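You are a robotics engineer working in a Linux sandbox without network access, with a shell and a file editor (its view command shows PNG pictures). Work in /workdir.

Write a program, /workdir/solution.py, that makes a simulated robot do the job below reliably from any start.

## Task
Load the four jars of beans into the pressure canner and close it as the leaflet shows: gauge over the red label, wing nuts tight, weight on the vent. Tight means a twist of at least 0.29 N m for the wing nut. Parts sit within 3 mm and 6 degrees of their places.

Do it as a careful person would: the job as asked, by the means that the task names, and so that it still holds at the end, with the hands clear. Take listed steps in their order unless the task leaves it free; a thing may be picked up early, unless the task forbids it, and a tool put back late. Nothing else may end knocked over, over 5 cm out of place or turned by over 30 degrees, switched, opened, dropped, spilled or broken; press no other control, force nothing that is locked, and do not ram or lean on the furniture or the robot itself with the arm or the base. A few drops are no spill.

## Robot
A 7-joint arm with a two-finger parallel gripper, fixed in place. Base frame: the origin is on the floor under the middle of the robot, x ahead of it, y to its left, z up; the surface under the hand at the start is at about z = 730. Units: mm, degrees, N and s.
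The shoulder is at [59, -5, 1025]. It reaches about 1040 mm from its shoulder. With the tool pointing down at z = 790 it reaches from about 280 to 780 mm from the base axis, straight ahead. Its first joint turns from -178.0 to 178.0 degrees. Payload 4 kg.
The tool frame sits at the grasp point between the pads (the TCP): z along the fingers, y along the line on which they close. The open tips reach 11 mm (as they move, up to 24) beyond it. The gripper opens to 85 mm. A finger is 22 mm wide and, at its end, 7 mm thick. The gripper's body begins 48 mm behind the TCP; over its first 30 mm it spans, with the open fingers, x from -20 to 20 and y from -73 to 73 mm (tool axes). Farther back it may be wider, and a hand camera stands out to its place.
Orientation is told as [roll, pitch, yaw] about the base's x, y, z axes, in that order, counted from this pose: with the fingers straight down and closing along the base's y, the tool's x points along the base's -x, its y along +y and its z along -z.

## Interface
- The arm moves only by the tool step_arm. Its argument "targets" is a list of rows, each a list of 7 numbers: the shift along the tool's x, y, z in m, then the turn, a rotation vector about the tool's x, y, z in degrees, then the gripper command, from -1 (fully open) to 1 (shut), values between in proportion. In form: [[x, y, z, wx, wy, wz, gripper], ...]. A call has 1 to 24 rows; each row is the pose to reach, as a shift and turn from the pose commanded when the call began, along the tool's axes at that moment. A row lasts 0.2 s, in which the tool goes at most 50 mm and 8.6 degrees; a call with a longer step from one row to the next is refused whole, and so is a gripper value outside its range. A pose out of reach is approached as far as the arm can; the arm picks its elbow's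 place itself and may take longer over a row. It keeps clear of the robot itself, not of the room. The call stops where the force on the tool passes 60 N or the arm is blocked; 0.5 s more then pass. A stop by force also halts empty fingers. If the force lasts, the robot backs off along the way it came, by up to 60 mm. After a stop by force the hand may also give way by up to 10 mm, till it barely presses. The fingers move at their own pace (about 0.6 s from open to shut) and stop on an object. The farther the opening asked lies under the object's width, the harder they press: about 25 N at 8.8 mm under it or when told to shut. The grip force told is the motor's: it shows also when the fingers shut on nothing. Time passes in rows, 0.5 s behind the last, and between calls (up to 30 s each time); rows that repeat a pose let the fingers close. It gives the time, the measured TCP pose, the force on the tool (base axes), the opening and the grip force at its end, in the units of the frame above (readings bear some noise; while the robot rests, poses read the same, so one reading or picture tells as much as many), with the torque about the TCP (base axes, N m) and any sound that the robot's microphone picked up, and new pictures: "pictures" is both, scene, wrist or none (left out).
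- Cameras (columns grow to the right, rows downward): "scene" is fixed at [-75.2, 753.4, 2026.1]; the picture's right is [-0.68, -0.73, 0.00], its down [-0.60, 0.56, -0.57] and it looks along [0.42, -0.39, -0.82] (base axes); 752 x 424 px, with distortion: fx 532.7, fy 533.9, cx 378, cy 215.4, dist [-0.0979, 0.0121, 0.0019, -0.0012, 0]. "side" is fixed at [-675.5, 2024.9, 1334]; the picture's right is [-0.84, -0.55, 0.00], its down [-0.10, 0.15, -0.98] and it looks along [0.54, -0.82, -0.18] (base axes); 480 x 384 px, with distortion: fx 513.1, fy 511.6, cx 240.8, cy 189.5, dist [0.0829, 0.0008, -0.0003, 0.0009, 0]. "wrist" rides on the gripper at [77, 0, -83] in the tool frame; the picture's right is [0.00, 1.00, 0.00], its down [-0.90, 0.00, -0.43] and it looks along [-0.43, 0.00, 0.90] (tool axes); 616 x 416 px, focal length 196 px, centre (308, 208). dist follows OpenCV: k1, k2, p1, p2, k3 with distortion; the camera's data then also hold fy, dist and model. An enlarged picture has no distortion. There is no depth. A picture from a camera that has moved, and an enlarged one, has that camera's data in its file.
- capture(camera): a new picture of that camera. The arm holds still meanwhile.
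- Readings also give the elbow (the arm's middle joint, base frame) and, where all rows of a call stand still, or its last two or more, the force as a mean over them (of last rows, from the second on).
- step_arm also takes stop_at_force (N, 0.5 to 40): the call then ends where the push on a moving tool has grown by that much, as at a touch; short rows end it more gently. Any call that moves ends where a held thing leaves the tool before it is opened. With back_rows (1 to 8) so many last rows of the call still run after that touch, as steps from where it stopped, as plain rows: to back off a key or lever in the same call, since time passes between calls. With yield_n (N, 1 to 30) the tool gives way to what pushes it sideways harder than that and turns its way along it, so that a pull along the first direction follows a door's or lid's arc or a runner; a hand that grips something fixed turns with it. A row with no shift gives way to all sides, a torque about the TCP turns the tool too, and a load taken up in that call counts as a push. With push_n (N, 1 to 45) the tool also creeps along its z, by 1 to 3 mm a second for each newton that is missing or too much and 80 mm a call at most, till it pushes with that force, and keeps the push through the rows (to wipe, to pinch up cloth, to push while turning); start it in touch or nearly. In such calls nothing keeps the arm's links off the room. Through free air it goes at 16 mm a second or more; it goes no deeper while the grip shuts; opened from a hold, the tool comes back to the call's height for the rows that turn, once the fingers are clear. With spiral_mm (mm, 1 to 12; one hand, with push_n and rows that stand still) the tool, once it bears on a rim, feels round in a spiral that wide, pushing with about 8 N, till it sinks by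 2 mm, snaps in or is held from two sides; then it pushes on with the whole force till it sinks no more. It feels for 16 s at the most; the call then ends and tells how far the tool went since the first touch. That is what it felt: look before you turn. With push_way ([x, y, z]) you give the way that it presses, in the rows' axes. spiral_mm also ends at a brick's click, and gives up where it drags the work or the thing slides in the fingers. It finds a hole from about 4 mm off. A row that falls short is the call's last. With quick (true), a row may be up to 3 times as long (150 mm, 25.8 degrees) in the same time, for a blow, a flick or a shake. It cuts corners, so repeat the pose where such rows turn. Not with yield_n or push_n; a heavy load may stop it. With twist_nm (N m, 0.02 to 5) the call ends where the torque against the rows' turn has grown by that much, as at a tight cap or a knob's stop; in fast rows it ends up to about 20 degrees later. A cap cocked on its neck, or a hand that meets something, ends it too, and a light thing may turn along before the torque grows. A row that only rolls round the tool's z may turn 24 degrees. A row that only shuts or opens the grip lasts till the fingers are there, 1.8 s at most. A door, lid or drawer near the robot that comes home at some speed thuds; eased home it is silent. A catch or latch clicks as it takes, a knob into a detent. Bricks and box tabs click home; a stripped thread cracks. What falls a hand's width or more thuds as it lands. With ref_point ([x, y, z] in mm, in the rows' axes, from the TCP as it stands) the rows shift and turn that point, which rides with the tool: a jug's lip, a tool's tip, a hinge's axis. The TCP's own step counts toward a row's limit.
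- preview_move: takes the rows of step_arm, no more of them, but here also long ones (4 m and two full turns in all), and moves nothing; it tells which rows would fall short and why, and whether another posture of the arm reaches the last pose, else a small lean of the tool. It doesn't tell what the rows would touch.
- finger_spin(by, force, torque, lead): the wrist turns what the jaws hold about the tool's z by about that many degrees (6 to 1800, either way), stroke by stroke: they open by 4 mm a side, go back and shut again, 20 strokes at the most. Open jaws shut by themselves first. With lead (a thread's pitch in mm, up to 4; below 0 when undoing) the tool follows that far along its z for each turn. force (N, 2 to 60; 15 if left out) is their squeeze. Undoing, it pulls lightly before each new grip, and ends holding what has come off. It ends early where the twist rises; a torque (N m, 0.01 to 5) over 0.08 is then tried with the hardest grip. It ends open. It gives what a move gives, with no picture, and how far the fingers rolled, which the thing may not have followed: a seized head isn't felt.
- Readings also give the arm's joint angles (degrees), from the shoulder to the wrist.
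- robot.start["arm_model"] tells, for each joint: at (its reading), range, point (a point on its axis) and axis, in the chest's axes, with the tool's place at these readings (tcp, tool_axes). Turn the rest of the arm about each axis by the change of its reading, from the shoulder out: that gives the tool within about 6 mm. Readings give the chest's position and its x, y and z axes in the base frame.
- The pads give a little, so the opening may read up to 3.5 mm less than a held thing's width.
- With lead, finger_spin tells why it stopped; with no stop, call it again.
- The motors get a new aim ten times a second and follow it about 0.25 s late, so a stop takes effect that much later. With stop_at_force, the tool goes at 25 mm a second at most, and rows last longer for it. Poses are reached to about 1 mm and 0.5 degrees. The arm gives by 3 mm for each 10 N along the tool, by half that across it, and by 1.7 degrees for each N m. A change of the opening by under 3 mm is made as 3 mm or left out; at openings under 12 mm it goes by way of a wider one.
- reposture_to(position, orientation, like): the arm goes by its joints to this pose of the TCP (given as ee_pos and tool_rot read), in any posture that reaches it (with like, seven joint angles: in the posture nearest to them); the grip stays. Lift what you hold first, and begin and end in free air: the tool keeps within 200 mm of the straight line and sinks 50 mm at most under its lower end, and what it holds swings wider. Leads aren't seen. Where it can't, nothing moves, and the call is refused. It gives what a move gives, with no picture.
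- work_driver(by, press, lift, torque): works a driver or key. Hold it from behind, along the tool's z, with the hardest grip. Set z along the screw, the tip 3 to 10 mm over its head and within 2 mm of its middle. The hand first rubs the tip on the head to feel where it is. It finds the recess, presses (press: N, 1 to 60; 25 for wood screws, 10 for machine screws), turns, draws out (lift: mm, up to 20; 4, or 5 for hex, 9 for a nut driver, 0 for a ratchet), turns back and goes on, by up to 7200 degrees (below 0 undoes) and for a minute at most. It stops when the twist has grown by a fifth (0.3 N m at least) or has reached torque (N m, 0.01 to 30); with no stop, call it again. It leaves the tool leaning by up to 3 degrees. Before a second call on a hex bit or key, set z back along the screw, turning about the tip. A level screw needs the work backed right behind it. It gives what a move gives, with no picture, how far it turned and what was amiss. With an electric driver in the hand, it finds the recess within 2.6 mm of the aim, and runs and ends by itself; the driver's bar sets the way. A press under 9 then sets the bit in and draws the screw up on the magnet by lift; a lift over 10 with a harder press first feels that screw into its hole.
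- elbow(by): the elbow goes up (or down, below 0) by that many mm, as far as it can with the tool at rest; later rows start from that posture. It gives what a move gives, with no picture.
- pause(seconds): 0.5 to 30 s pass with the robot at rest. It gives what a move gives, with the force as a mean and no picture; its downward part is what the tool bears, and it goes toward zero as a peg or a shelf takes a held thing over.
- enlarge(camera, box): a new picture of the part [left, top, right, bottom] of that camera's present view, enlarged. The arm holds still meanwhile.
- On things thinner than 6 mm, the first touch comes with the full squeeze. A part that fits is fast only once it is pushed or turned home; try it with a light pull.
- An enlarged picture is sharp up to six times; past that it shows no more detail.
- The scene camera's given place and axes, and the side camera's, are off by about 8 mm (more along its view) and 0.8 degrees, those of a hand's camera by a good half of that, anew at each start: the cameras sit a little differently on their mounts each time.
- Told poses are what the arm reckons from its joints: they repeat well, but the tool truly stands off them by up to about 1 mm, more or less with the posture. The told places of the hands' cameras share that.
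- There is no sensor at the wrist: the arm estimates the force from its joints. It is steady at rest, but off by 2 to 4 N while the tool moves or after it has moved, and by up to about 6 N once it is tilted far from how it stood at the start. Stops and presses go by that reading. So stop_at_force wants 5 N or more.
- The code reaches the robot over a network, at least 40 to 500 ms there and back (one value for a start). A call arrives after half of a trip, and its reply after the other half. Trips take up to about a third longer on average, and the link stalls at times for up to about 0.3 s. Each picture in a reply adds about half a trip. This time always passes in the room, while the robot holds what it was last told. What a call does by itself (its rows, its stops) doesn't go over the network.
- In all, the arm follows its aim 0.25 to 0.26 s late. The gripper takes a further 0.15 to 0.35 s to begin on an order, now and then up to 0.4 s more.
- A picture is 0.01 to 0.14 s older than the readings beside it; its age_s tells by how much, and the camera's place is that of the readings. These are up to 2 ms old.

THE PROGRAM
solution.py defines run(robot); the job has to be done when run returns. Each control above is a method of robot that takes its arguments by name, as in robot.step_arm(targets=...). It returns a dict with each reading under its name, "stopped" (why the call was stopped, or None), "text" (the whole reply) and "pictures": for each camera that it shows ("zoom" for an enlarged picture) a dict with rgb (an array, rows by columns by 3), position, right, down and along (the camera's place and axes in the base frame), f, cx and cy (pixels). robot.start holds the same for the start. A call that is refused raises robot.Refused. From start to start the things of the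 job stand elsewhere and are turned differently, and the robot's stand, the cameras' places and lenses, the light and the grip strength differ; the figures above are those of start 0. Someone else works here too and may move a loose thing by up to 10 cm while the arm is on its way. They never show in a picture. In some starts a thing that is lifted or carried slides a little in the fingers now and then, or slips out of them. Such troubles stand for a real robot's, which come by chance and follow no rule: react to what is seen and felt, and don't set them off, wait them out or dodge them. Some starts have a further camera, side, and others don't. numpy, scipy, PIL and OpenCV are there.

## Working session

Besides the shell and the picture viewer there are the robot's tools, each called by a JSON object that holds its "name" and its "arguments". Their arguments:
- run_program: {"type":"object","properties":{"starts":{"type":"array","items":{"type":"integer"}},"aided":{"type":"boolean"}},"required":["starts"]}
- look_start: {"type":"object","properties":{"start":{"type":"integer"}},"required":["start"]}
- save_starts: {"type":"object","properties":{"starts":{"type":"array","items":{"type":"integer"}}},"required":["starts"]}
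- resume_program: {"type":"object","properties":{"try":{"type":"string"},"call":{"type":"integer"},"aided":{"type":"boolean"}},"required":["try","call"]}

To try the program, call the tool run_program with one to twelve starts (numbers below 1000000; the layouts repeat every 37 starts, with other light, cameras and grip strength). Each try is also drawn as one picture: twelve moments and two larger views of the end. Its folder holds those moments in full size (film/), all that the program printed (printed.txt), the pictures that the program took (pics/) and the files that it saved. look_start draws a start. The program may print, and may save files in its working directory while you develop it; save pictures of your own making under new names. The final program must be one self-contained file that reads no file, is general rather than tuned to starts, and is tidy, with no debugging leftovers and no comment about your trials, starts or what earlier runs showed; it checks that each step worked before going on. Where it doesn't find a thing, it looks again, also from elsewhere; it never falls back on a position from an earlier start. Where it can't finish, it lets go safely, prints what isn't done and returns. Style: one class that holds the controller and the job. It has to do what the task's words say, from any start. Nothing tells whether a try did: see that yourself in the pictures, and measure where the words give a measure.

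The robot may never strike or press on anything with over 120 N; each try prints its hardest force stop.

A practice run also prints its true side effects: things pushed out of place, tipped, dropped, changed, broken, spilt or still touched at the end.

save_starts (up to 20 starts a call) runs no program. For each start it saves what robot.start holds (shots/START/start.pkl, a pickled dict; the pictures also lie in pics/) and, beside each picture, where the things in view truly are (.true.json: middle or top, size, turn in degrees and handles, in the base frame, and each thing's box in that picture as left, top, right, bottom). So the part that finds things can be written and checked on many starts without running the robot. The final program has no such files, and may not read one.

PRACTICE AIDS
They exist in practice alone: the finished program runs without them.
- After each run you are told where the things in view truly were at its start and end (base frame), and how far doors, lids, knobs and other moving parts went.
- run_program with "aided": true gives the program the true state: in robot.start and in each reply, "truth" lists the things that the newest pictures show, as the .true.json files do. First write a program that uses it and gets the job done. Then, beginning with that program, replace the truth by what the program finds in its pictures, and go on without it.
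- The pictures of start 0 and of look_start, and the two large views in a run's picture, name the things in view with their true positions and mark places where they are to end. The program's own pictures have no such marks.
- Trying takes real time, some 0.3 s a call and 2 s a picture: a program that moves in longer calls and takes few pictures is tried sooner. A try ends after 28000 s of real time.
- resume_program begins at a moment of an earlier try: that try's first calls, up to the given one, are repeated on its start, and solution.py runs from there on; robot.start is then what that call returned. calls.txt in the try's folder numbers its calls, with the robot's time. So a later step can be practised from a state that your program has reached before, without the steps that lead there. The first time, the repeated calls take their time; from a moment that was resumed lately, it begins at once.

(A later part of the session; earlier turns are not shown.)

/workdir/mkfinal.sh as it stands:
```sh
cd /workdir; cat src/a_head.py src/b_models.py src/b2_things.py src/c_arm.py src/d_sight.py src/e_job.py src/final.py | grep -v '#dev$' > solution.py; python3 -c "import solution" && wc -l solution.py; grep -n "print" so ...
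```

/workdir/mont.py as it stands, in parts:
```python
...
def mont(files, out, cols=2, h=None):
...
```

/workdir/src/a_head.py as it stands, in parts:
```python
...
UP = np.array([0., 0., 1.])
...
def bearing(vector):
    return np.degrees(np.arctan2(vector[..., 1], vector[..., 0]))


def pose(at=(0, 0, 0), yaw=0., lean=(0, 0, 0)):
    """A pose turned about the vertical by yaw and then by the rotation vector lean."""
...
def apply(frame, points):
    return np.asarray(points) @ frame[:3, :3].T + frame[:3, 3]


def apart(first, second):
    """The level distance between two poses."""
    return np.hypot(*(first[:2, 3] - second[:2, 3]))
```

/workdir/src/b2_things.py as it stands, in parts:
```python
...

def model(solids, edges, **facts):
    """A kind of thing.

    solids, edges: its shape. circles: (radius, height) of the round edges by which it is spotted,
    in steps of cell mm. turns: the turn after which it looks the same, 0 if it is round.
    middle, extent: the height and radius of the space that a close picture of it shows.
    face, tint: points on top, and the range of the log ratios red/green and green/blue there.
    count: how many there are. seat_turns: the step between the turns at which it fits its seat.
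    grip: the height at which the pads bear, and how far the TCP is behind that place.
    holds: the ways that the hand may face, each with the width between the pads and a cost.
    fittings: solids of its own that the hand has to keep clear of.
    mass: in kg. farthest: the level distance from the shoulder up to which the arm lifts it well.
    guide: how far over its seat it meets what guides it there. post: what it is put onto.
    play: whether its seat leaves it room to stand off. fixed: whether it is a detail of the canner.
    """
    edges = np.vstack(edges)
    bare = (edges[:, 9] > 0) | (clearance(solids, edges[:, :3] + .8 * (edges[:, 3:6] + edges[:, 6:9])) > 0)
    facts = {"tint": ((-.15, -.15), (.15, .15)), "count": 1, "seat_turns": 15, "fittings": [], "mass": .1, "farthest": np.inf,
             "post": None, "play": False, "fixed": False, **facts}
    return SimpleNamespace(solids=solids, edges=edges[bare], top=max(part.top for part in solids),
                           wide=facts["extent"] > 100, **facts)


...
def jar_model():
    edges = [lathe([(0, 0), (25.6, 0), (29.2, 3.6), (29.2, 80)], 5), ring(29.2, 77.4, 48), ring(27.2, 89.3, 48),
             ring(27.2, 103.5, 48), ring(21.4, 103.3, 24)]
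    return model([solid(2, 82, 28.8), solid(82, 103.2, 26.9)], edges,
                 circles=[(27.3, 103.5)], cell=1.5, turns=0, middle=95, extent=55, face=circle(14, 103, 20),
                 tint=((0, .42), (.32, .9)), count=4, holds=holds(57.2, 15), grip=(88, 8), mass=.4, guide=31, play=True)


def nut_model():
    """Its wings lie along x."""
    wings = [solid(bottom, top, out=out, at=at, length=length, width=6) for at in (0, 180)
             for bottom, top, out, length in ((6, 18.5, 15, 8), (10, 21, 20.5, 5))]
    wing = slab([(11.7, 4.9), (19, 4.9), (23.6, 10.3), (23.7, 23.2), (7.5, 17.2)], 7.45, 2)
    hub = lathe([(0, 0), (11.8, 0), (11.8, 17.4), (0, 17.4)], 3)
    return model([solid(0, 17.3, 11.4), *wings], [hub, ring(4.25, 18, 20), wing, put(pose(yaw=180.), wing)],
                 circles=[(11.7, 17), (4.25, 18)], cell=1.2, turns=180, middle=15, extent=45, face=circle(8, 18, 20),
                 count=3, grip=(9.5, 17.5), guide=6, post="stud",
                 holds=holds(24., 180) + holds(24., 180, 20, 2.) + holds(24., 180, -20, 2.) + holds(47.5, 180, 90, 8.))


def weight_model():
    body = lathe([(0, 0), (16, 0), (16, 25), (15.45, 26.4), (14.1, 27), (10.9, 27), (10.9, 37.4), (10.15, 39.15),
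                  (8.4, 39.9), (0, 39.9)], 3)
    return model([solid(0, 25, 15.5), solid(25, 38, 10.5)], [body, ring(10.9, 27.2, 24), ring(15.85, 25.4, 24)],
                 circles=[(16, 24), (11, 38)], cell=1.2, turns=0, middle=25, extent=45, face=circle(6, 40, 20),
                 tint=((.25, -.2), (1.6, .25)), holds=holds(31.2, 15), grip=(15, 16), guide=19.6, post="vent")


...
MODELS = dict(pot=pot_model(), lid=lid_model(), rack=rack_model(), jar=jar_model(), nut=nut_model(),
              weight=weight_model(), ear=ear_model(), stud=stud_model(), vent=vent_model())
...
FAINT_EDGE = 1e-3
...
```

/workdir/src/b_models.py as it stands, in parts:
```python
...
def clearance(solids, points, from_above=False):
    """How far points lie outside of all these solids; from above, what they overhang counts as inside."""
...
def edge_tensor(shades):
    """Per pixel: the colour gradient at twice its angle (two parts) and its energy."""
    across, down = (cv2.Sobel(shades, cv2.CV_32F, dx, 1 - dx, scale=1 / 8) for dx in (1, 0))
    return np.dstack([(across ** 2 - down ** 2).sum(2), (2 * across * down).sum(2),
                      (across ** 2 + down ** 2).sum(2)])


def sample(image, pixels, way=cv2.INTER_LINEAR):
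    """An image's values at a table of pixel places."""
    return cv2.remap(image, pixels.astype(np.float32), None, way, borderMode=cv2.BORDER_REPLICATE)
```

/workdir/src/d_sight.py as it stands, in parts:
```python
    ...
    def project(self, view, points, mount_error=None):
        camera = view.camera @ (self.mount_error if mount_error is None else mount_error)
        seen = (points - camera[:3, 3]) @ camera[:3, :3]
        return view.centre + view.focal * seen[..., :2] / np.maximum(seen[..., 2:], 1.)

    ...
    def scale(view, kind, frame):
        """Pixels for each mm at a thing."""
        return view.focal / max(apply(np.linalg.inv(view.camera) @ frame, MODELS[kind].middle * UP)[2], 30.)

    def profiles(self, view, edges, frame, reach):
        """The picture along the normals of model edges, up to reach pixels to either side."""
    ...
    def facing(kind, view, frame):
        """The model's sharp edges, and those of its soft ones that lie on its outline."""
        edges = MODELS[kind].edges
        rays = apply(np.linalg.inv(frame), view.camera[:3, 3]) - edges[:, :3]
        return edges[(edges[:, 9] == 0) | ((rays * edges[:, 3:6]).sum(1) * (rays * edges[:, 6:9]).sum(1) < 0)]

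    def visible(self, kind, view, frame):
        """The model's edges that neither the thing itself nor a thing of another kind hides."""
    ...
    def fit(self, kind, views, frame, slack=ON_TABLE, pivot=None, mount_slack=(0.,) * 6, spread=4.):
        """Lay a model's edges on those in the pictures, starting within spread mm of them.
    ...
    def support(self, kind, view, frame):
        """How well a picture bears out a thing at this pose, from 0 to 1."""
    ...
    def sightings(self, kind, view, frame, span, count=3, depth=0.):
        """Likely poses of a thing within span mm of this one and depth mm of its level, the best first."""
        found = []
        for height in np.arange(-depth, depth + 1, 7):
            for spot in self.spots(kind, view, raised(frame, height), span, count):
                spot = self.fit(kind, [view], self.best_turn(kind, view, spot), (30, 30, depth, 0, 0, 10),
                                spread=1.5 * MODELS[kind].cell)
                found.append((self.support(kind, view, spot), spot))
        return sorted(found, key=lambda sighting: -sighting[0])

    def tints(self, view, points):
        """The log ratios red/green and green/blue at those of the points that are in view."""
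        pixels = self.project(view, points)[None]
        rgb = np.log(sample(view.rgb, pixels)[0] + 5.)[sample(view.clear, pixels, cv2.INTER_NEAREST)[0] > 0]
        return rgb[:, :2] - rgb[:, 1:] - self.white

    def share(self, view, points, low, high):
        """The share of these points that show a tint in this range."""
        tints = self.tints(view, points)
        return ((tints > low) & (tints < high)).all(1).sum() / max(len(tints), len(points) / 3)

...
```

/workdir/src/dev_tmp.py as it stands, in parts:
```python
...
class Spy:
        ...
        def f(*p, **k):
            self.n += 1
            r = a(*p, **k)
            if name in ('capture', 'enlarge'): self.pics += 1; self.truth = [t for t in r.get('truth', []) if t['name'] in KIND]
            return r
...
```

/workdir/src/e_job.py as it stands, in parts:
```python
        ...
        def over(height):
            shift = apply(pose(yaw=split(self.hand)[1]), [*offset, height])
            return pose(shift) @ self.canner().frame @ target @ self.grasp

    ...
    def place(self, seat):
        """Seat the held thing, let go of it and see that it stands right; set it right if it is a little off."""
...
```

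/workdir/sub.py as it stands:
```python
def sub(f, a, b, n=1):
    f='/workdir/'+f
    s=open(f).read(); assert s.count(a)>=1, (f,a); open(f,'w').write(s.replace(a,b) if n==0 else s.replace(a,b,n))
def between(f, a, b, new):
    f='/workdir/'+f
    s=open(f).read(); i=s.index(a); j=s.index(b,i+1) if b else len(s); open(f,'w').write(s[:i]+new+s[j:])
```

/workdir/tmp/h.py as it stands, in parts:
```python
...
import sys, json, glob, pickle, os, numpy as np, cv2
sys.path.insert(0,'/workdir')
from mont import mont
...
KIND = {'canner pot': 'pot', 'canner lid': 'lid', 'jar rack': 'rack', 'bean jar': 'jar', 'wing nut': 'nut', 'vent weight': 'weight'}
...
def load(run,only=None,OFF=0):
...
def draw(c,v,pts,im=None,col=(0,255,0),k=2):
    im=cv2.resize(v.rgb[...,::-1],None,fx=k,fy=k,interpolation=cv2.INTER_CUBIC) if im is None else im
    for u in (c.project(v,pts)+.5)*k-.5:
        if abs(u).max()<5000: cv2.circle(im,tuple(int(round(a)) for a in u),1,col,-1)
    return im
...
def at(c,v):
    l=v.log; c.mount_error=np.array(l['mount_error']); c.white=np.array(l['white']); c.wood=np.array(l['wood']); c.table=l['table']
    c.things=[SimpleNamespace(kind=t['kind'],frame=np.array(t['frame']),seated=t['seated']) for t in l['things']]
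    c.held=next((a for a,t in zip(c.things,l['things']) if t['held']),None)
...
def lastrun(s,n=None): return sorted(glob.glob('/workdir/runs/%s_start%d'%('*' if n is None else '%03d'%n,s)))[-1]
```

```bash
cd /workdir; cat sub.py; cat > tmp/p1.py <<'EOF'
import sys; sys.path.insert(0, '/workdir')
from sub import sub, between
sub('src/a_head.py', '''def apart(first, second):''', '''def upright(frame):
    return frame[2, 2] > .5


def apart(first, second):''')
sub('src/b2_things.py', '''def model(solids, edges, **facts):''', '''def on_side(radius, rolls, *grips):
    """How a thing lies on its side: the height of its axis, the turns about that at which it rests,
    and for each way of taking it the hand's yaw from the axis, the place along that, and the width."""
    return SimpleNamespace(radius=radius, rolls=rolls, holds=[
        SimpleNamespace(yaw=yaw + flip, along=along, width=width) for yaw, along, width in grips for flip in (0, 180)])


def model(solids, edges, **facts):''')
sub('src/b2_things.py', '''    play: whether its seat''', '''    side: how it lies when it has fallen over.
    play: whether its seat''')
sub('src/b2_things.py', '''"post": None, "play"''', '''"post": None, "side": None, "play"''')
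sub('src/b2_things.py', '''mass=.4, guide=31, play=True)''', '''mass=.4, guide=31, play=True,
                 side=on_side(28.6, (0,), (0, 64, 57.2)))''')
sub('src/b2_things.py', '''guide=6, post="stud",''', '''guide=6, post="stud",
                 side=on_side(11.8, (70, 110), (0, 16, 47.), (90, 9, 18.5)),''')
sub('src/b2_things.py', '''guide=19.6, post="vent")''', '''guide=19.6, post="vent",
                 side=on_side(15.8, (0,), (0, 17, 31.2), (90, 20, 40.)))''')
sub('src/d_sight.py', '''    def tints(self, view, points):''', '''    def lying(self, kind, view, place, span):
        """Likely poses of a thing that lies on its side with its middle within span mm of a place, the best first."""
        shape = MODELS[kind]
        middle = np.r_[place[:2], self.table + shape.side.radius]
        cell = 1 + shape.top / 30
        size = cell * self.scale(view, kind, pose(middle))
        tensor = edge_tensor(cv2.GaussianBlur(view.shades, (0, 0), .5 * size))
        field = tensor[..., :2] * view.clear[..., None] / (tensor[..., 2:] + 3 * FAINT_EDGE / size ** 2)
        steps = np.arange(-span, span + 1, cell)
        shifts = np.array([(x, y, 0) for x in steps for y in steps])
        moves = self.project(view, middle + shifts) - self.project(view, middle)
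        trials = []
        for roll, yaw in itertools.product(shape.side.rolls, range(0, 360, 8)):
            frame = pose(middle, yaw) @ pose(yaw=roll, lean=(0, 90, 0)) @ pose(-shape.top / 2 * UP)
            edges = self.facing(kind, view, frame)
            seen = self.profiles(view, edges[::len(edges) // 100 + 1], frame, 1)
            across, down = seen.normals.T
            scores = np.tensordot(sample(field, moves[:, None] + seen.pixels),
                                  np.c_[across ** 2 - down ** 2, 2 * across * down]) / len(across)
            trials.append((scores.max(), pose(shifts[scores.argmax()]) @ frame))
        found = [self.settle(kind, view, frame, 1.5 * cell) for _, frame in best_first(trials)[:8]]
        return best_first([(self.support(kind, view, frame), frame) for frame in found])

    def settle(self, kind, view, frame, spread):
        """The pose of a thing that stands or lies near this one, fitted with its height and slant kept."""
        shape = MODELS[kind]
        return self.fit(kind, [view], frame, (30, 30, 0, 0, 0, 10 * bool(shape.turns or not upright(frame))),
                        pose(apply(frame, shape.top / 2 * UP)), spread=spread)

    def tints(self, view, points):''')
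sub('src/d_sight.py', '''return sorted(found, key=lambda sighting: -sighting[0])''', '''return best_first(found)''')
sub('src/a_head.py', '''def apart(first, second):''', '''def best_first(scored):
    return sorted(scored, key=lambda pair: -pair[0])


def apart(first, second):''')
EOF
python3 tmp/p1.py; cat > tmp/t13.py <<'EOF'
from h import *
import time
ims=[]
for s in (1,3,5):
    c,V,T=load(lastrun(s,37), lambda l: l['tag']=='experiment')
    for v in V:
        if 'zoom' not in v.file: continue
        at(c,v)
        ray=v.camera[:3,:3]@np.r_[(np.array([308,208])-v.centre)/v.focal,1]
        p=v.camera[:3,3]+ray*(740-v.camera[2,3])/ray[2]
        im=v.rgb[...,::-1].copy()
        for kind,col in (('nut',(0,255,0)),('weight',(255,255,0)),('jar',(255,0,255))):
            t0=time.time(); F=c.lying(kind,v,p,70); sup,f=F[0]
            m=apply(f,MODELS[kind].top/2*UP)
            tr=[t for t in v.log['truth'] if KIND[t['name']]==kind and t['tilt']>10 and np.linalg.norm(t['centre']-m)<120]
            print(s,os.path.basename(v.file),kind,[round(a,2) for a,_ in F[:4]],m,round(bearing(f[:3,2])),[(t['centre'],t['yaw']) for t in tr],'%.1fs'%(time.time()-t0))
            if sup>.4: draw(c,v,apply(f,c.visible(kind,v,f)[:,:3]),im,col,1)
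        ims.append(im)
mont(ims,'m.png',4,260)
EOF
cd tmp; python3 t13.py
```

```text
def sub(f, a, b, n=1):
    f='/workdir/'+f
    s=open(f).read(); assert s.count(a)>=1, (f,a); open(f,'w').write(s.replace(a,b) if n==0 else s.replace(a,b,n))
def between(f, a, b, new):
    f='/workdir/'+f
    s=open(f).read(); i=s.index(a); j=s.index(b,i+1) if b else len(s); open(f,'w').write(s[:i]+new+s[j:])Traceback (most recent call last):
  File "/workdir/tmp/t13.py", line 19, in <module>
    mont(ims,'m.png',4,260)
    ~~~~^^^^^^^^^^^^^^^^^^^
  File "/workdir/mont.py", line 5, in mont
    H=max(i.shape[0] for i in ims); W=max(i.shape[1] for i in ims)
ValueError: max() iterable argument is empty
```

View /workdir/tmp/m.png

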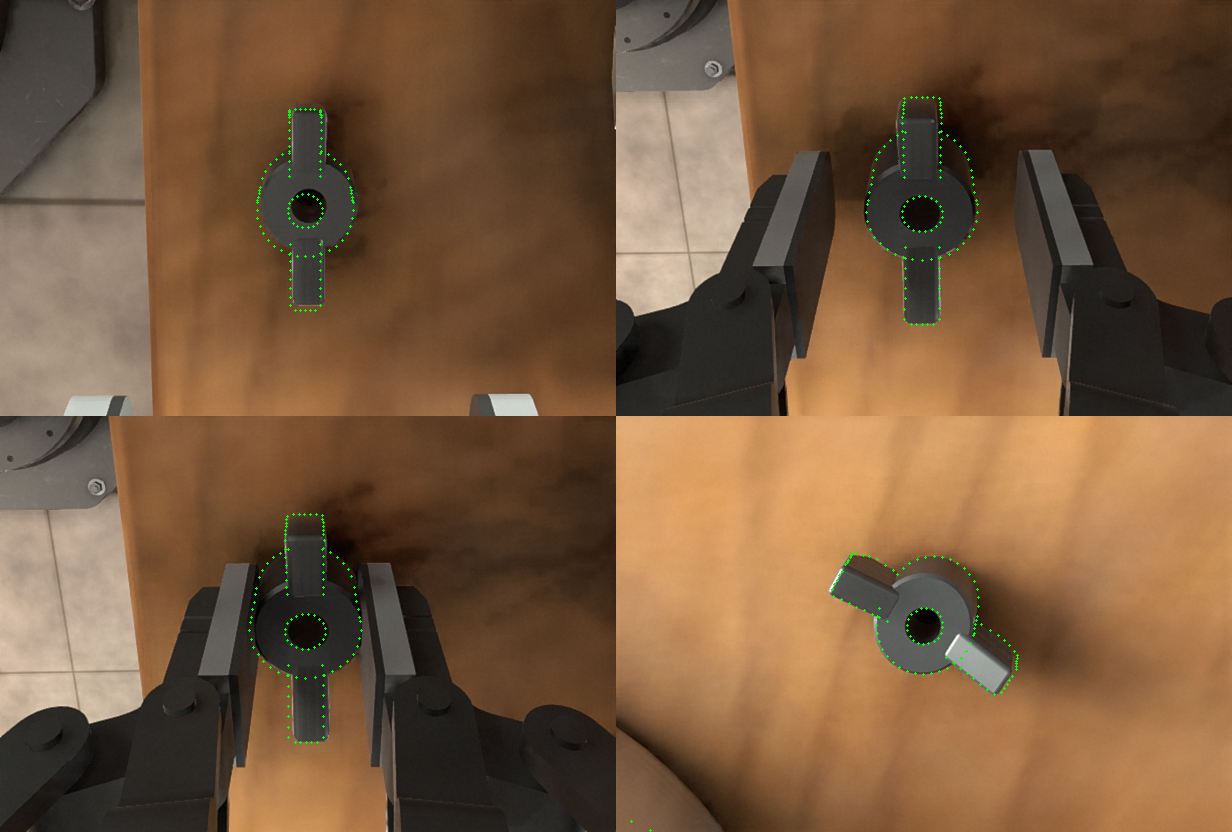

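```bash
cd /workdir/tmp; python3 -c "
import json
print([l['tag'] for l in json.load(open('../runs/037_start3/log.json'))][-22:])"; sed -i "s/l\['tag'\]=='experiment'/l['tag'].startswith('experiment')/" t13.py; python3 t13.py
```

```text
['close_up confirm grip experiment', 'close_up measure grip experiment', 'close_up measure grip experiment', 'close_up confirm grip experiment', 'close_up measure grip experiment', 'close_up measure grip experiment', 'close_up confirm grip experiment', 'close_up measure grip experiment', 'close_up measure grip experiment', 'experiment _run_code _run_module_as_main', 'experiment _run_code _run_module_as_main', 'experiment _run_code _run_module_as_main', 'experiment _run_code _run_module_as_main', 'experiment _run_code _run_module_as_main', 'experiment _run_code _run_module_as_main', 'experiment _run_code _run_module_as_main', 'experiment _run_code _run_module_as_main', 'experiment _run_code _run_module_as_main', 'experiment _run_code _run_module_as_main', 'experiment _run_code _run_module_as_main', 'experiment _run_code _run_module_as_main', 'experiment _run_code _run_module_as_main']
1 164_zoom.png nut [np.float64(0.49), np.float64(0.45), np.float64(0.42), np.float64(0.38)] [753.17 233.75 741.6 ] 100 [] 1.2s
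1 164_zoom.png weight [np.float64(0.51), np.float64(0.43), np.float64(0.42), np.float64(0.4)] [806.17 248.73 745.6 ] 133 [([791.0, 141.0, 746.0], -13.0)] 0.4s
1 164_zoom.png jar [np.float64(0.3), np.float64(0.28), np.float64(0.26), np.float64(0.26)] [811.03 227.97 758.4 ] 128 [] 0.3s
1 165_zoom.png nut [np.float64(0.32), np.float64(0.32), np.float64(0.29), np.float64(0.27)] [739.7  201.81 741.6 ] 24 [] 1.3s
1 165_zoom.png weight [np.float64(0.33), np.float64(0.31), np.float64(0.29), np.float64(0.28)] [787.86 151.21 745.6 ] 155 [([791.0, 141.0, 746.0], -13.0)] 0.5s
1 165_zoom.png jar [np.float64(0.31), np.float64(0.25), np.float64(0.19), np.float64(0.17)] [795.38  68.77 758.4 ] 136 [] 0.3s
1 170_zoom.png nut [np.float64(0.48), np.float64(0.44), np.float64(0.4), np.float64(0.38)] [752.66 216.58 741.6 ] -170 [] 1.2s
1 170_zoom.png weight [np.float64(0.56), np.float64(0.45), np.float64(0.33), np.float64(0.27)] [792.34 143.41 745.6 ] -106 [([791.0, 141.0, 746.0], -13.0)] 0.4s
1 170_zoom.png jar [np.float64(0.22), np.float64(0.18), np.float64(0.18), np.float64(0.16)] [756.94 150.11 758.4 ] -29 [] 0.3s
1 171_zoom.png nut [np.float64(0.47), np.float64(0.36), np.float64(0.36), np.float64(0.33)] [763.73 214.64 741.6 ] 29 [] 1.3s
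1 171_zoom.png weight [np.float64(0.54), np.float64(0.51), np.float64(0.45), np.float64(0.42)] [792.17 143.04 745.6 ] -106 [([791.0, 141.0, 746.0], -13.0)] 0.4s
1 171_zoom.png jar [np.float64(0.34), np.float64(0.34), np.float64(0.31), np.float64(0.25)] [722.52 129.77 758.4 ] -46 [] 0.3s
3 196_zoom.png nut [np.float64(0.34), np.float64(0.27), np.float64(0.27), np.float64(0.26)] [590.11 -89.09 741.9 ] -65 [] 0.9s
3 196_zoom.png weight [np.float64(0.42), np.float64(0.35), np.float64(0.34), np.float64(0.32)] [ 596.66 -113.12  745.9 ] -147 [([591.0, -103.0, 746.0], 125.0)] 0.3s
3 196_zoom.png jar [np.float64(0.25), np.float64(0.2), np.float64(0.15), np.float64(0.15)] [ 630.36 -117.38  758.7 ] -45 [] 0.2s
3 197_zoom.png nut [np.float64(0.41), np.float64(0.39), np.float64(0.39), np.float64(0.39)] [587.7  -95.03 741.9 ] 123 [] 0.9s
3 197_zoom.png weight [np.float64(0.4), np.float64(0.4), np.float64(0.36), np.float64(0.36)] [590.33 -94.36 745.9 ] 126 [([591.0, -103.0, 746.0], 125.0)] 0.3s
3 197_zoom.png jar [np.float64(0.26), np.float64(0.19), np.float64(0.16), np.float64(0.11)] [ 571.79 -142.49  758.7 ] -45 [] 0.2s
3 201_zoom.png nut [np.float64(0.35), np.float64(0.35), np.float64(0.33), np.float64(0.32)] [592.52 -99.58 741.9 ] -72 [] 0.9s
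3 201_zoom.png weight [np.float64(0.58), np.float64(0.54), np.float64(0.52), np.float64(0.49)] [602.87 -97.24 745.9 ] 30 [([591.0, -103.0, 746.0], 125.0)] 0.4s
3 201_zoom.png jar [np.float64(0.32), np.float64(0.28), np.float64(0.26), np.float64(0.22)] [ 615.27 -119.58  758.7 ] -46 [] 0.2s
3 202_zoom.png nut [np.float64(0.33), np.float64(0.28), np.float64(0.26), np.float64(0.26)] [598.27 -99.68 741.9 ] -52 [] 0.9s
3 202_zoom.png weight [np.float64(0.55), np.float64(0.55), np.float64(0.55), np.float64(0.51)] [ 591.43 -102.4   745.9 ] -150 [([591.0, -103.0, 746.0], 125.0)] 0.4s
3 202_zoom.png jar [np.float64(0.26), np.float64(0.26), np.float64(0.21), np.float64(0.21)] [650.88 -85.04 758.7 ] -47 [] 0.2s
3 208_zoom.png nut [np.float64(0.52), np.float64(0.51), np.float64(0.46), np.float64(0.44)] [599.92  97.96 741.9 ] -92 [([604.0, 96.0, 741.0], 176.0)] 0.8s
3 208_zoom.png weight [np.float64(0.45), np.float64(0.45), np.float64(0.45), np.float64(0.43)] [644.3   68.24 745.9 ] 46 [] 0.4s
3 208_zoom.png jar [np.float64(0.43), np.float64(0.38), np.float64(0.25), np.float64(0.22)] [722.26  96.02 758.7 ] -91 [] 0.2s
3 209_zoom.png nut [np.float64(0.5), np.float64(0.47), np.float64(0.47), np.float64(0.45)] [603.7   97.59 741.9 ] -92 [([604.0, 96.0, 741.0], 176.0)] 0.9s
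3 209_zoom.png weight [np.float64(0.41), np.float64(0.4), np.float64(0.36), np.float64(0.34)] [643.82  68.14 745.9 ] 44 [] 0.4s
3 209_zoom.png jar [np.float64(0.34), np.float64(0.28), np.float64(0.26), np.float64(0.25)] [672.54 169.48 758.7 ] 162 [] 0.3s
3 214_zoom.png nut [np.float64(0.6), np.float64(0.53), np.float64(0.46), np.float64(0.46)] [603.53  97.2  741.9 ] -95 [([604.0, 96.0, 741.0], 176.0)] 0.8s
3 214_zoom.png weight [np.float64(0.44), np.float64(0.43), np.float64(0.41), np.float64(0.41)] [638.68  74.08 745.9 ] 41 [] 0.4s
3 214_zoom.png jar [np.float64(0.23), np.float64(0.21), np.float64(0.2), np.float64(0.18)] [607.68  69.59 758.7 ] 35 [] 0.2s
3 215_zoom.png nut [np.float64(0.64), np.float64(0.63), np.float64(0.53), np.float64(0.51)] [603.51  97.2  741.9 ] -95 [([604.0, 96.0, 741.0], 176.0)] 0.9s
3 215_zoom.png weight [np.float64(0.39), np.float64(0.38), np.float64(0.33), np.float64(0.33)] [644.83  67.22 745.9 ] 46 [] 0.4s
3 215_zoom.png jar [np.float64(0.2), np.float64(0.19), np.float64(0.17), np.float64(0.16)] [585.54 137.16 758.7 ] 2 [] 0.3s
5 158_zoom.png nut [np.float64(0.48), np.float64(0.37), np.float64(0.36), np.float64(0.35)] [632.03  99.11 741.55] -162 [] 0.9s
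5 158_zoom.png weight [np.float64(0.4), np.float64(0.39), np.float64(0.33), np.float64(0.32)] [648.05 110.09 745.55] -161 [([628.0, 92.0, 746.0], -169.0)] 0.4s
5 158_zoom.png jar [np.float64(0.16), np.float64(0.16), np.float64(0.15), np.float64(0.14)] [660.3  128.58 758.35] 55 [] 0.2s
5 159_zoom.png nut [np.float64(0.49), np.float64(0.48), np.float64(0.46), np.float64(0.45)] [632.01  97.67 741.55] -162 [] 0.9s
5 159_zoom.png weight [np.float64(0.45), np.float64(0.42), np.float64(0.41), np.float64(0.4)] [622.72  98.94 745.55] -161 [([628.0, 92.0, 746.0], -169.0)] 0.4s
5 159_zoom.png jar [np.float64(0.15), np.float64(0.12), np.float64(0.12), np.float64(0.09)] [557.62  98.96 758.35] 26 [] 0.2s
5 162_zoom.png nut [np.float64(0.33), np.float64(0.28), np.float64(0.23), np.float64(0.2)] [632.82 100.54 741.55] 15 [] 0.8s
5 162_zoom.png weight [np.float64(0.31), np.float64(0.31), np.float64(0.25), np.float64(0.24)] [632.38 103.61 745.55] 23 [([628.0, 92.0, 746.0], -169.0)] 0.4s
5 162_zoom.png jar [np.float64(0.23), np.float64(0.19), np.float64(0.19), np.float64(0.13)] [638.89 164.45 758.35] 35 [] 0.2s
5 163_zoom.png nut [np.float64(0.31), np.float64(0.3), np.float64(0.26), np.float64(0.24)] [628.16  97.9  741.55] 1 [] 0.9s
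5 163_zoom.png weight [np.float64(0.39), np.float64(0.35), np.float64(0.31), np.float64(0.26)] [625.71  92.59 745.55] -64 [([628.0, 92.0, 746.0], -169.0)] 0.4s
5 163_zoom.png jar [np.float64(0.11), np.float64(0.1), np.float64(0.07), np.float64(0.06)] [664.13 127.21 758.35] 55 [] 0.3s
5 167_zoom.png nut [np.float64(0.74), np.float64(0.72), np.float64(0.65), np.float64(0.64)] [566.82 376.4  741.55] 123 [([479.0, 306.0, 741.0], -63.0)] 0.9s
5 167_zoom.png weight [np.float64(0.6), np.float64(0.51), np.float64(0.33), np.float64(0.31)] [565.39 395.84 745.55] -47 [] 0.4s
5 167_zoom.png jar [np.float64(0.18), np.float64(0.14), np.float64(0.13), np.float64(0.1)] [472.29 314.97 758.35] 86 [] 0.3s
5 168_zoom.png nut [np.float64(0.73), np.float64(0.73), np.float64(0.68), np.float64(0.67)] [479.21 306.83 741.55] 27 [([479.0, 306.0, 741.0], -63.0)] 1.0s
5 168_zoom.png weight [np.float64(0.33), np.float64(0.32), np.float64(0.25), np.float64(0.24)] [495.58 345.9  745.55] 89 [] 0.4s
5 168_zoom.png jar [np.float64(0.27), np.float64(0.2), np.float64(0.13), np.float64(0.1)] [419.24 330.44 758.35] 58 [] 0.3s
5 171_zoom.png nut [np.float64(0.27), np.float64(0.25), np.float64(0.24), np.float64(0.21)] [525.87 327.4  741.55] 113 [([479.0, 306.0, 741.0], -63.0)] 0.9s
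5 171_zoom.png weight [np.float64(0.51), np.float64(0.28), np.float64(0.22), np.float64(0.18)] [559.53 337.27 745.55] -139 [] 0.4s
5 171_zoom.png jar [np.float64(0.38), np.float64(0.33), np.float64(0.33), np.float64(0.26)] [530.65 314.59 758.35] 104 [] 0.4s
5 172_zoom.png nut [np.float64(0.25), np.float64(0.24), np.float64(0.23), np.float64(0.21)] [465.31 308.78 741.55] -4 [([479.0, 306.0, 741.0], -63.0)] 1.1s
5 172_zoom.png weight [np.float64(0.22), np.float64(0.21), np.float64(0.14), np.float64(0.1)] [533.07 332.14 745.55] 122 [] 0.4s
5 172_zoom.png jar [np.float64(0.25), np.float64(0.22), np.float64(0.22), np.float64(0.2)] [450.55 306.42 758.35] 82 [] 0.3s
```

View /workdir/tmp/m.png

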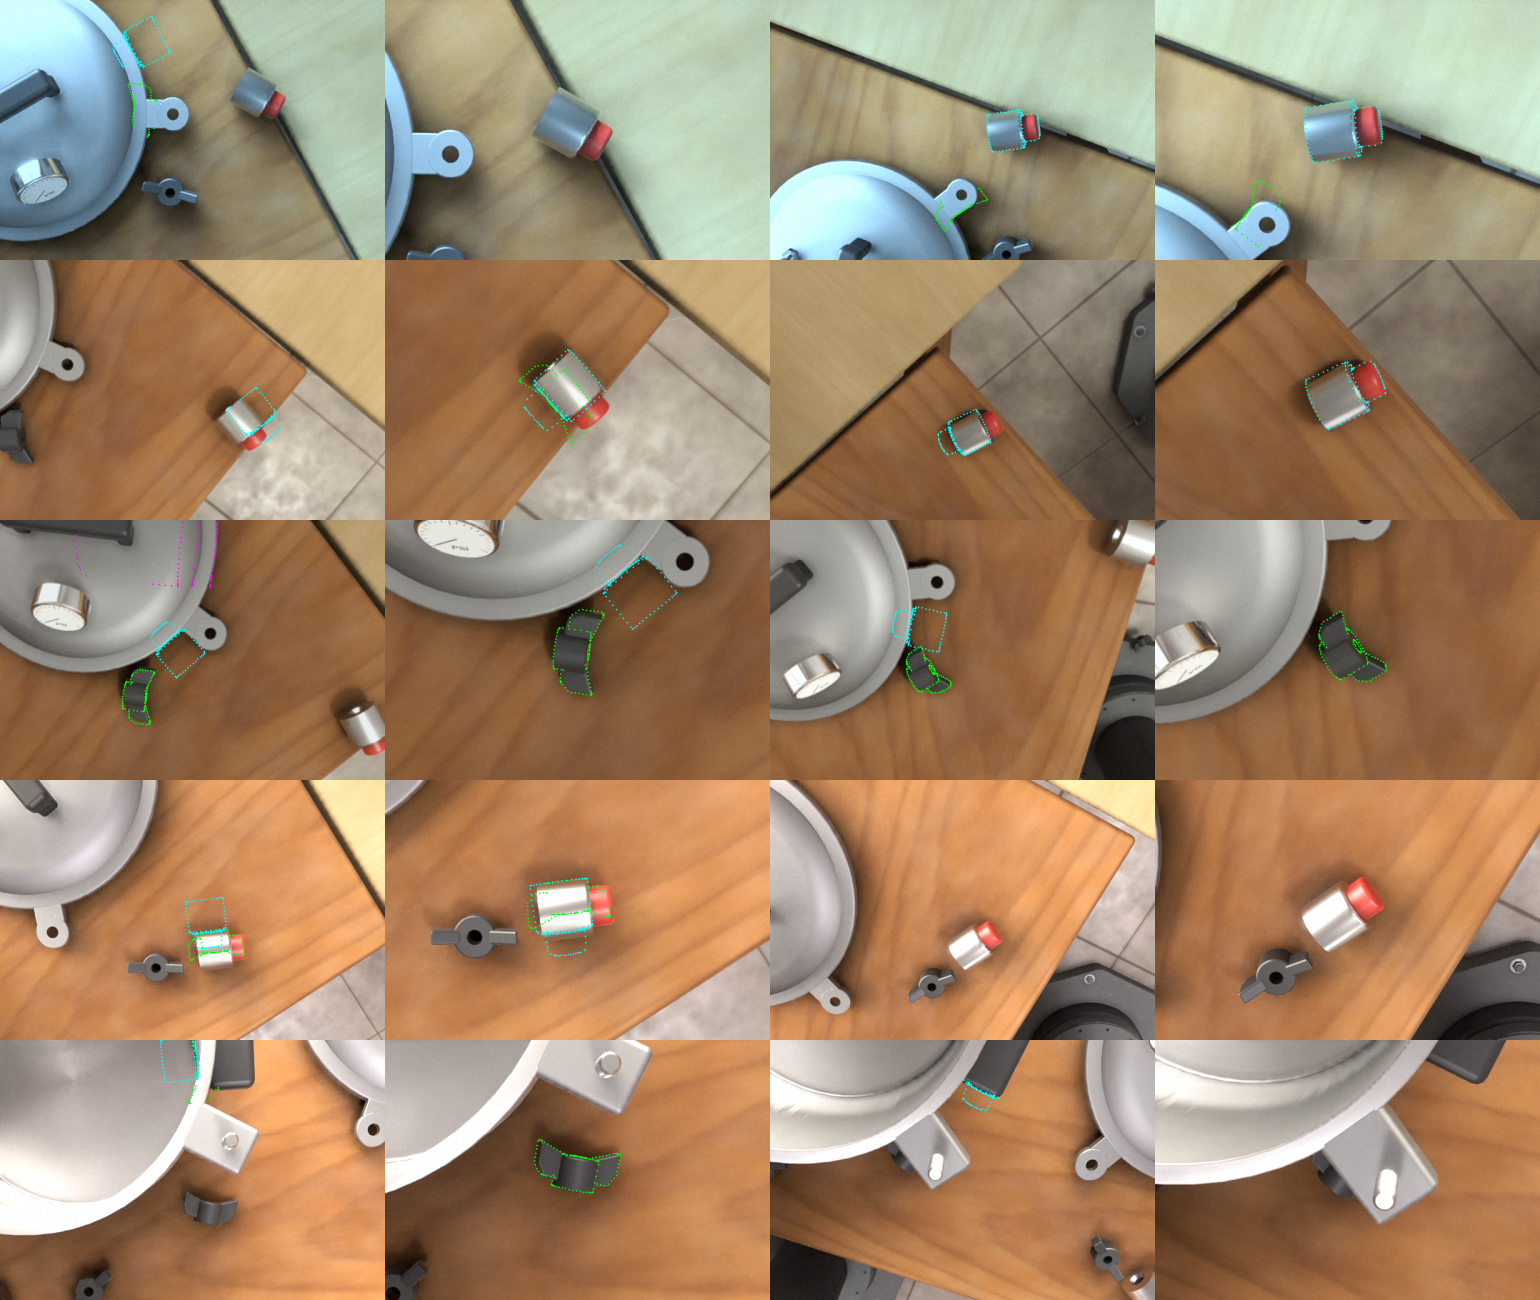

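```bash
cd /workdir; cat > tmp/p2.py <<'EOF'
import sys; sys.path.insert(0, '/workdir')
from sub import sub, between
between('src/b2_things.py', 'def on_side(', 'def model(', '''def on_side(radius, rolls, tinted, *grips):
    """How a thing lies on its side: the height of its axis, the turns about that at which it rests,
    from where along the axis it has its tint, and for each way of taking it the hand's yaw from
    the axis, the place along that, and the width."""
    return SimpleNamespace(radius=radius, rolls=rolls, tinted=tinted, holds=[
        SimpleNamespace(yaw=yaw + flip, along=along, width=width) for yaw, along, width in grips for flip in (0, 180)])


''')
sub('src/b2_things.py', 'on_side(28.6, (0,), (', 'on_side(28.6, (90,), 91, (')
sub('src/b2_things.py', 'on_side(11.8, (70, 110), (', 'on_side(11.8, (70, 110), 0, (')
sub('src/b2_things.py', 'on_side(15.8, (0,), (', 'on_side(15.8, (90,), 29, (')
between('src/d_sight.py', '    def lying(', '    def settle(', '''    def lying(self, kind, view, place, span):
        """Likely poses of a thing that lies on its side with its middle within span mm of a place, the best first."""
        shape = MODELS[kind]
        middle = np.r_[place[:2], self.table + shape.side.radius]
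        cell = 1 + shape.top / 30
        steps = np.arange(-20, 36) * cell
        section = np.array([(x, 0, z) for x in steps - 7.5 * cell for z in steps])
        depth = clearance(shape.solids, section)
        inside, outside = section[depth < -1], section[(depth > 3) & (depth < 3 + 2 * cell)]
        tinted = inside[inside[:, 2] > shape.side.tinted]
        tints = tint(view.rgb) - self.white
        foreign, own = (np.float32(flags * view.clear) for flags in (
            ~among(tints, self.wood - .2, self.wood + .2), among(tints, *shape.tint)))

        def likeness(frame, moves=np.zeros((1, 2))):
            """How well the picture shows the thing's outline and its tint, with this pose moved by these pixels."""
            parts = [sample(image, moves[:, None] + self.project(view, apply(frame, points[::len(points) // 80 + 1])))
                     for image, points in ((foreign, inside), (foreign, outside), (own, tinted))]
            return parts[0].mean(1) - parts[1].mean(1), parts[2].mean(1)

        steps = np.arange(-span, span + 1, cell)
        shifts = np.array([(x, y, 0) for x in steps for y in steps])
        moves = self.project(view, middle + shifts) - self.project(view, middle)
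        trials = []
        for roll, yaw in itertools.product(shape.side.rolls, range(0, 360, 10)):
            frame = pose(middle, yaw) @ pose(yaw=roll, lean=(0, 90, 0)) @ pose(-shape.top / 2 * UP)
            scores = np.prod(likeness(frame, moves), axis=0)
            trials.append((scores.max(), pose(shifts[scores.argmax()]) @ frame))
        found = [self.settle(kind, view, frame, 2 * cell) for _, frame in best_first(trials)[:8]]
        self.dbg = {id(f): np.ravel(likeness(f)) for f in found} #dev
        return best_first([(self.support(kind, view, frame), frame) for frame in found])

''')
sub('src/d_sight.py', '''        rgb = np.log(sample(view.rgb, pixels)[0] + 5.)[sample(view.clear, pixels, cv2.INTER_NEAREST)[0] > 0]
        return rgb[:, :2] - rgb[:, 1:] - self.white
''', '''        return tint(sample(view.rgb, pixels))[sample(view.clear, pixels, cv2.INTER_NEAREST) > 0] - self.white
''')
sub('src/d_sight.py', '''"""The log ratios red/green and green/blue at those''', '''"""The tints at those''')
sub('src/d_sight.py', '''((tints > low) & (tints < high)).all(1).sum()''', '''among(tints, low, high).sum()''')
sub('src/b_models.py', '''def sample(image''', '''def tint(rgb):
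    """The log ratios red/green and green/blue."""
    return -np.diff(np.log(rgb + 5.))


def among(values, low, high):
    return ((values > low) & (values < high)).all(-1)


def sample(image''')
EOF
python3 tmp/p2.py; cat > tmp/t13.py <<'EOF'
from h import *
import time
ims=[]
for s in (1,3,5):
    c,V,T=load(lastrun(s,37), lambda l: l['tag'].startswith('experiment'))
    for v in V:
        if 'zoom' not in v.file: continue
        at(c,v)
        ray=v.camera[:3,:3]@np.r_[(np.array([308,208])-v.centre)/v.focal,1]
        p=v.camera[:3,3]+ray*(740-v.camera[2,3])/ray[2]
        im=v.rgb[...,::-1].copy(); out=[]
        for kind,col in (('nut',(0,255,0)),('weight',(255,255,0)),('jar',(255,0,255))):
            t0=time.time(); F=c.lying(kind,v,p,70); sup,f=F[0]
            m=apply(f,MODELS[kind].top/2*UP)
            tr=[t for t in v.log['truth'] if KIND[t['name']]==kind and t['tilt']>10 and np.linalg.norm(t['centre']-m)<120]
            out.append('%s %.2f %s %s'%(kind,sup,c.dbg[id(f)],['%.0f'%np.linalg.norm(t['centre']-m) for t in tr]))
            if sup>.3: draw(c,v,apply(f,c.visible(kind,v,f)[:,:3]),im,col,1)
        print(s,os.path.basename(v.file)[:3],' | '.join(out))
        ims.append(im)
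mont(ims,'m.png',4,260)
EOF
cd tmp; python3 t13.py
```

```text
1 164 nut 0.19 [0.84 0.92] [] | weight 0.64 [0.94 1.  ] ['2'] | jar 0.12 [0.23 0.07] []
1 165 nut 0.22 [0.67 0.69] [] | weight 0.66 [0.94 1.  ] ['2'] | jar 0.10 [0.08 0.04] []
1 170 nut 0.15 [0.63 0.72] [] | weight 0.56 [0.91 1.  ] ['3'] | jar 0.12 [0.41 0.01] []
1 171 nut 0.24 [0.64 0.75] [] | weight 0.56 [0.95 1.  ] ['3'] | jar 0.05 [0.05 0.07] []
3 196 nut 0.19 [0.46 0.75] [] | weight 0.66 [0.65 1.  ] ['2'] | jar 0.07 [0.21 0.05] []
3 197 nut 0.34 [0.7 1. ] [] | weight 0.60 [0.65 1.  ] ['2'] | jar 0.16 [0.34 0.  ] []
3 201 nut 0.35 [0.52 0.81] [] | weight 0.56 [0.85 1.  ] ['1'] | jar 0.23 [0.29 0.  ] []
3 202 nut 0.26 [0.58 0.9 ] [] | weight 0.56 [0.82 0.97] ['1'] | jar 0.15 [0.27 0.03] []
3 208 nut 0.61 [0.88 1.  ] ['2'] | weight 0.21 [0.55 0.  ] [] | jar 0.32 [0.24 0.  ] []
3 209 nut 0.64 [0.9 1. ] ['2'] | weight 0.12 [0.56 0.  ] [] | jar 0.19 [0.42 0.  ] []
3 214 nut 0.60 [0.79 0.92] ['2'] | weight 0.25 [0.66 0.02] [] | jar 0.17 [0.3  0.02] []
3 215 nut 0.63 [0.75 0.9 ] ['2'] | weight 0.22 [0.48 0.  ] [] | jar 0.23 [0.43 0.03] []
5 158 nut 0.30 [0.74 0.77] [] | weight 0.63 [1. 1.] ['2'] | jar 0.11 [0.29 0.06] []
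5 159 nut 0.23 [0.58 0.86] [] | weight 0.66 [1. 1.] ['2'] | jar 0.08 [0.28 0.13] []
5 162 nut 0.39 [0.74 0.81] [] | weight 0.47 [0.96 0.81] ['2'] | jar 0.08 [0.11 0.33] []
5 163 nut 0.29 [0.78 0.81] [] | weight 0.47 [0.96 0.81] ['2'] | jar 0.12 [0.43 0.19] []
5 167 nut 0.72 [0.99 1.  ] ['1'] | weight 0.54 [0.5 0. ] [] | jar 0.13 [0.17 0.12] []
5 168 nut 0.73 [0.99 1.  ] ['1'] | weight 0.24 [0.72 0.  ] [] | jar 0.10 [0.54 0.  ] []
5 171 nut 0.29 [0.52 0.97] ['32'] | weight 0.55 [0.54 0.08] [] | jar 0.12 [0.14 0.07] []
5 172 nut 0.42 [0.54 1.  ] ['32'] | weight 0.53 [0.31 0.  ] [] | jar 0.14 [0.34 0.  ] []
```

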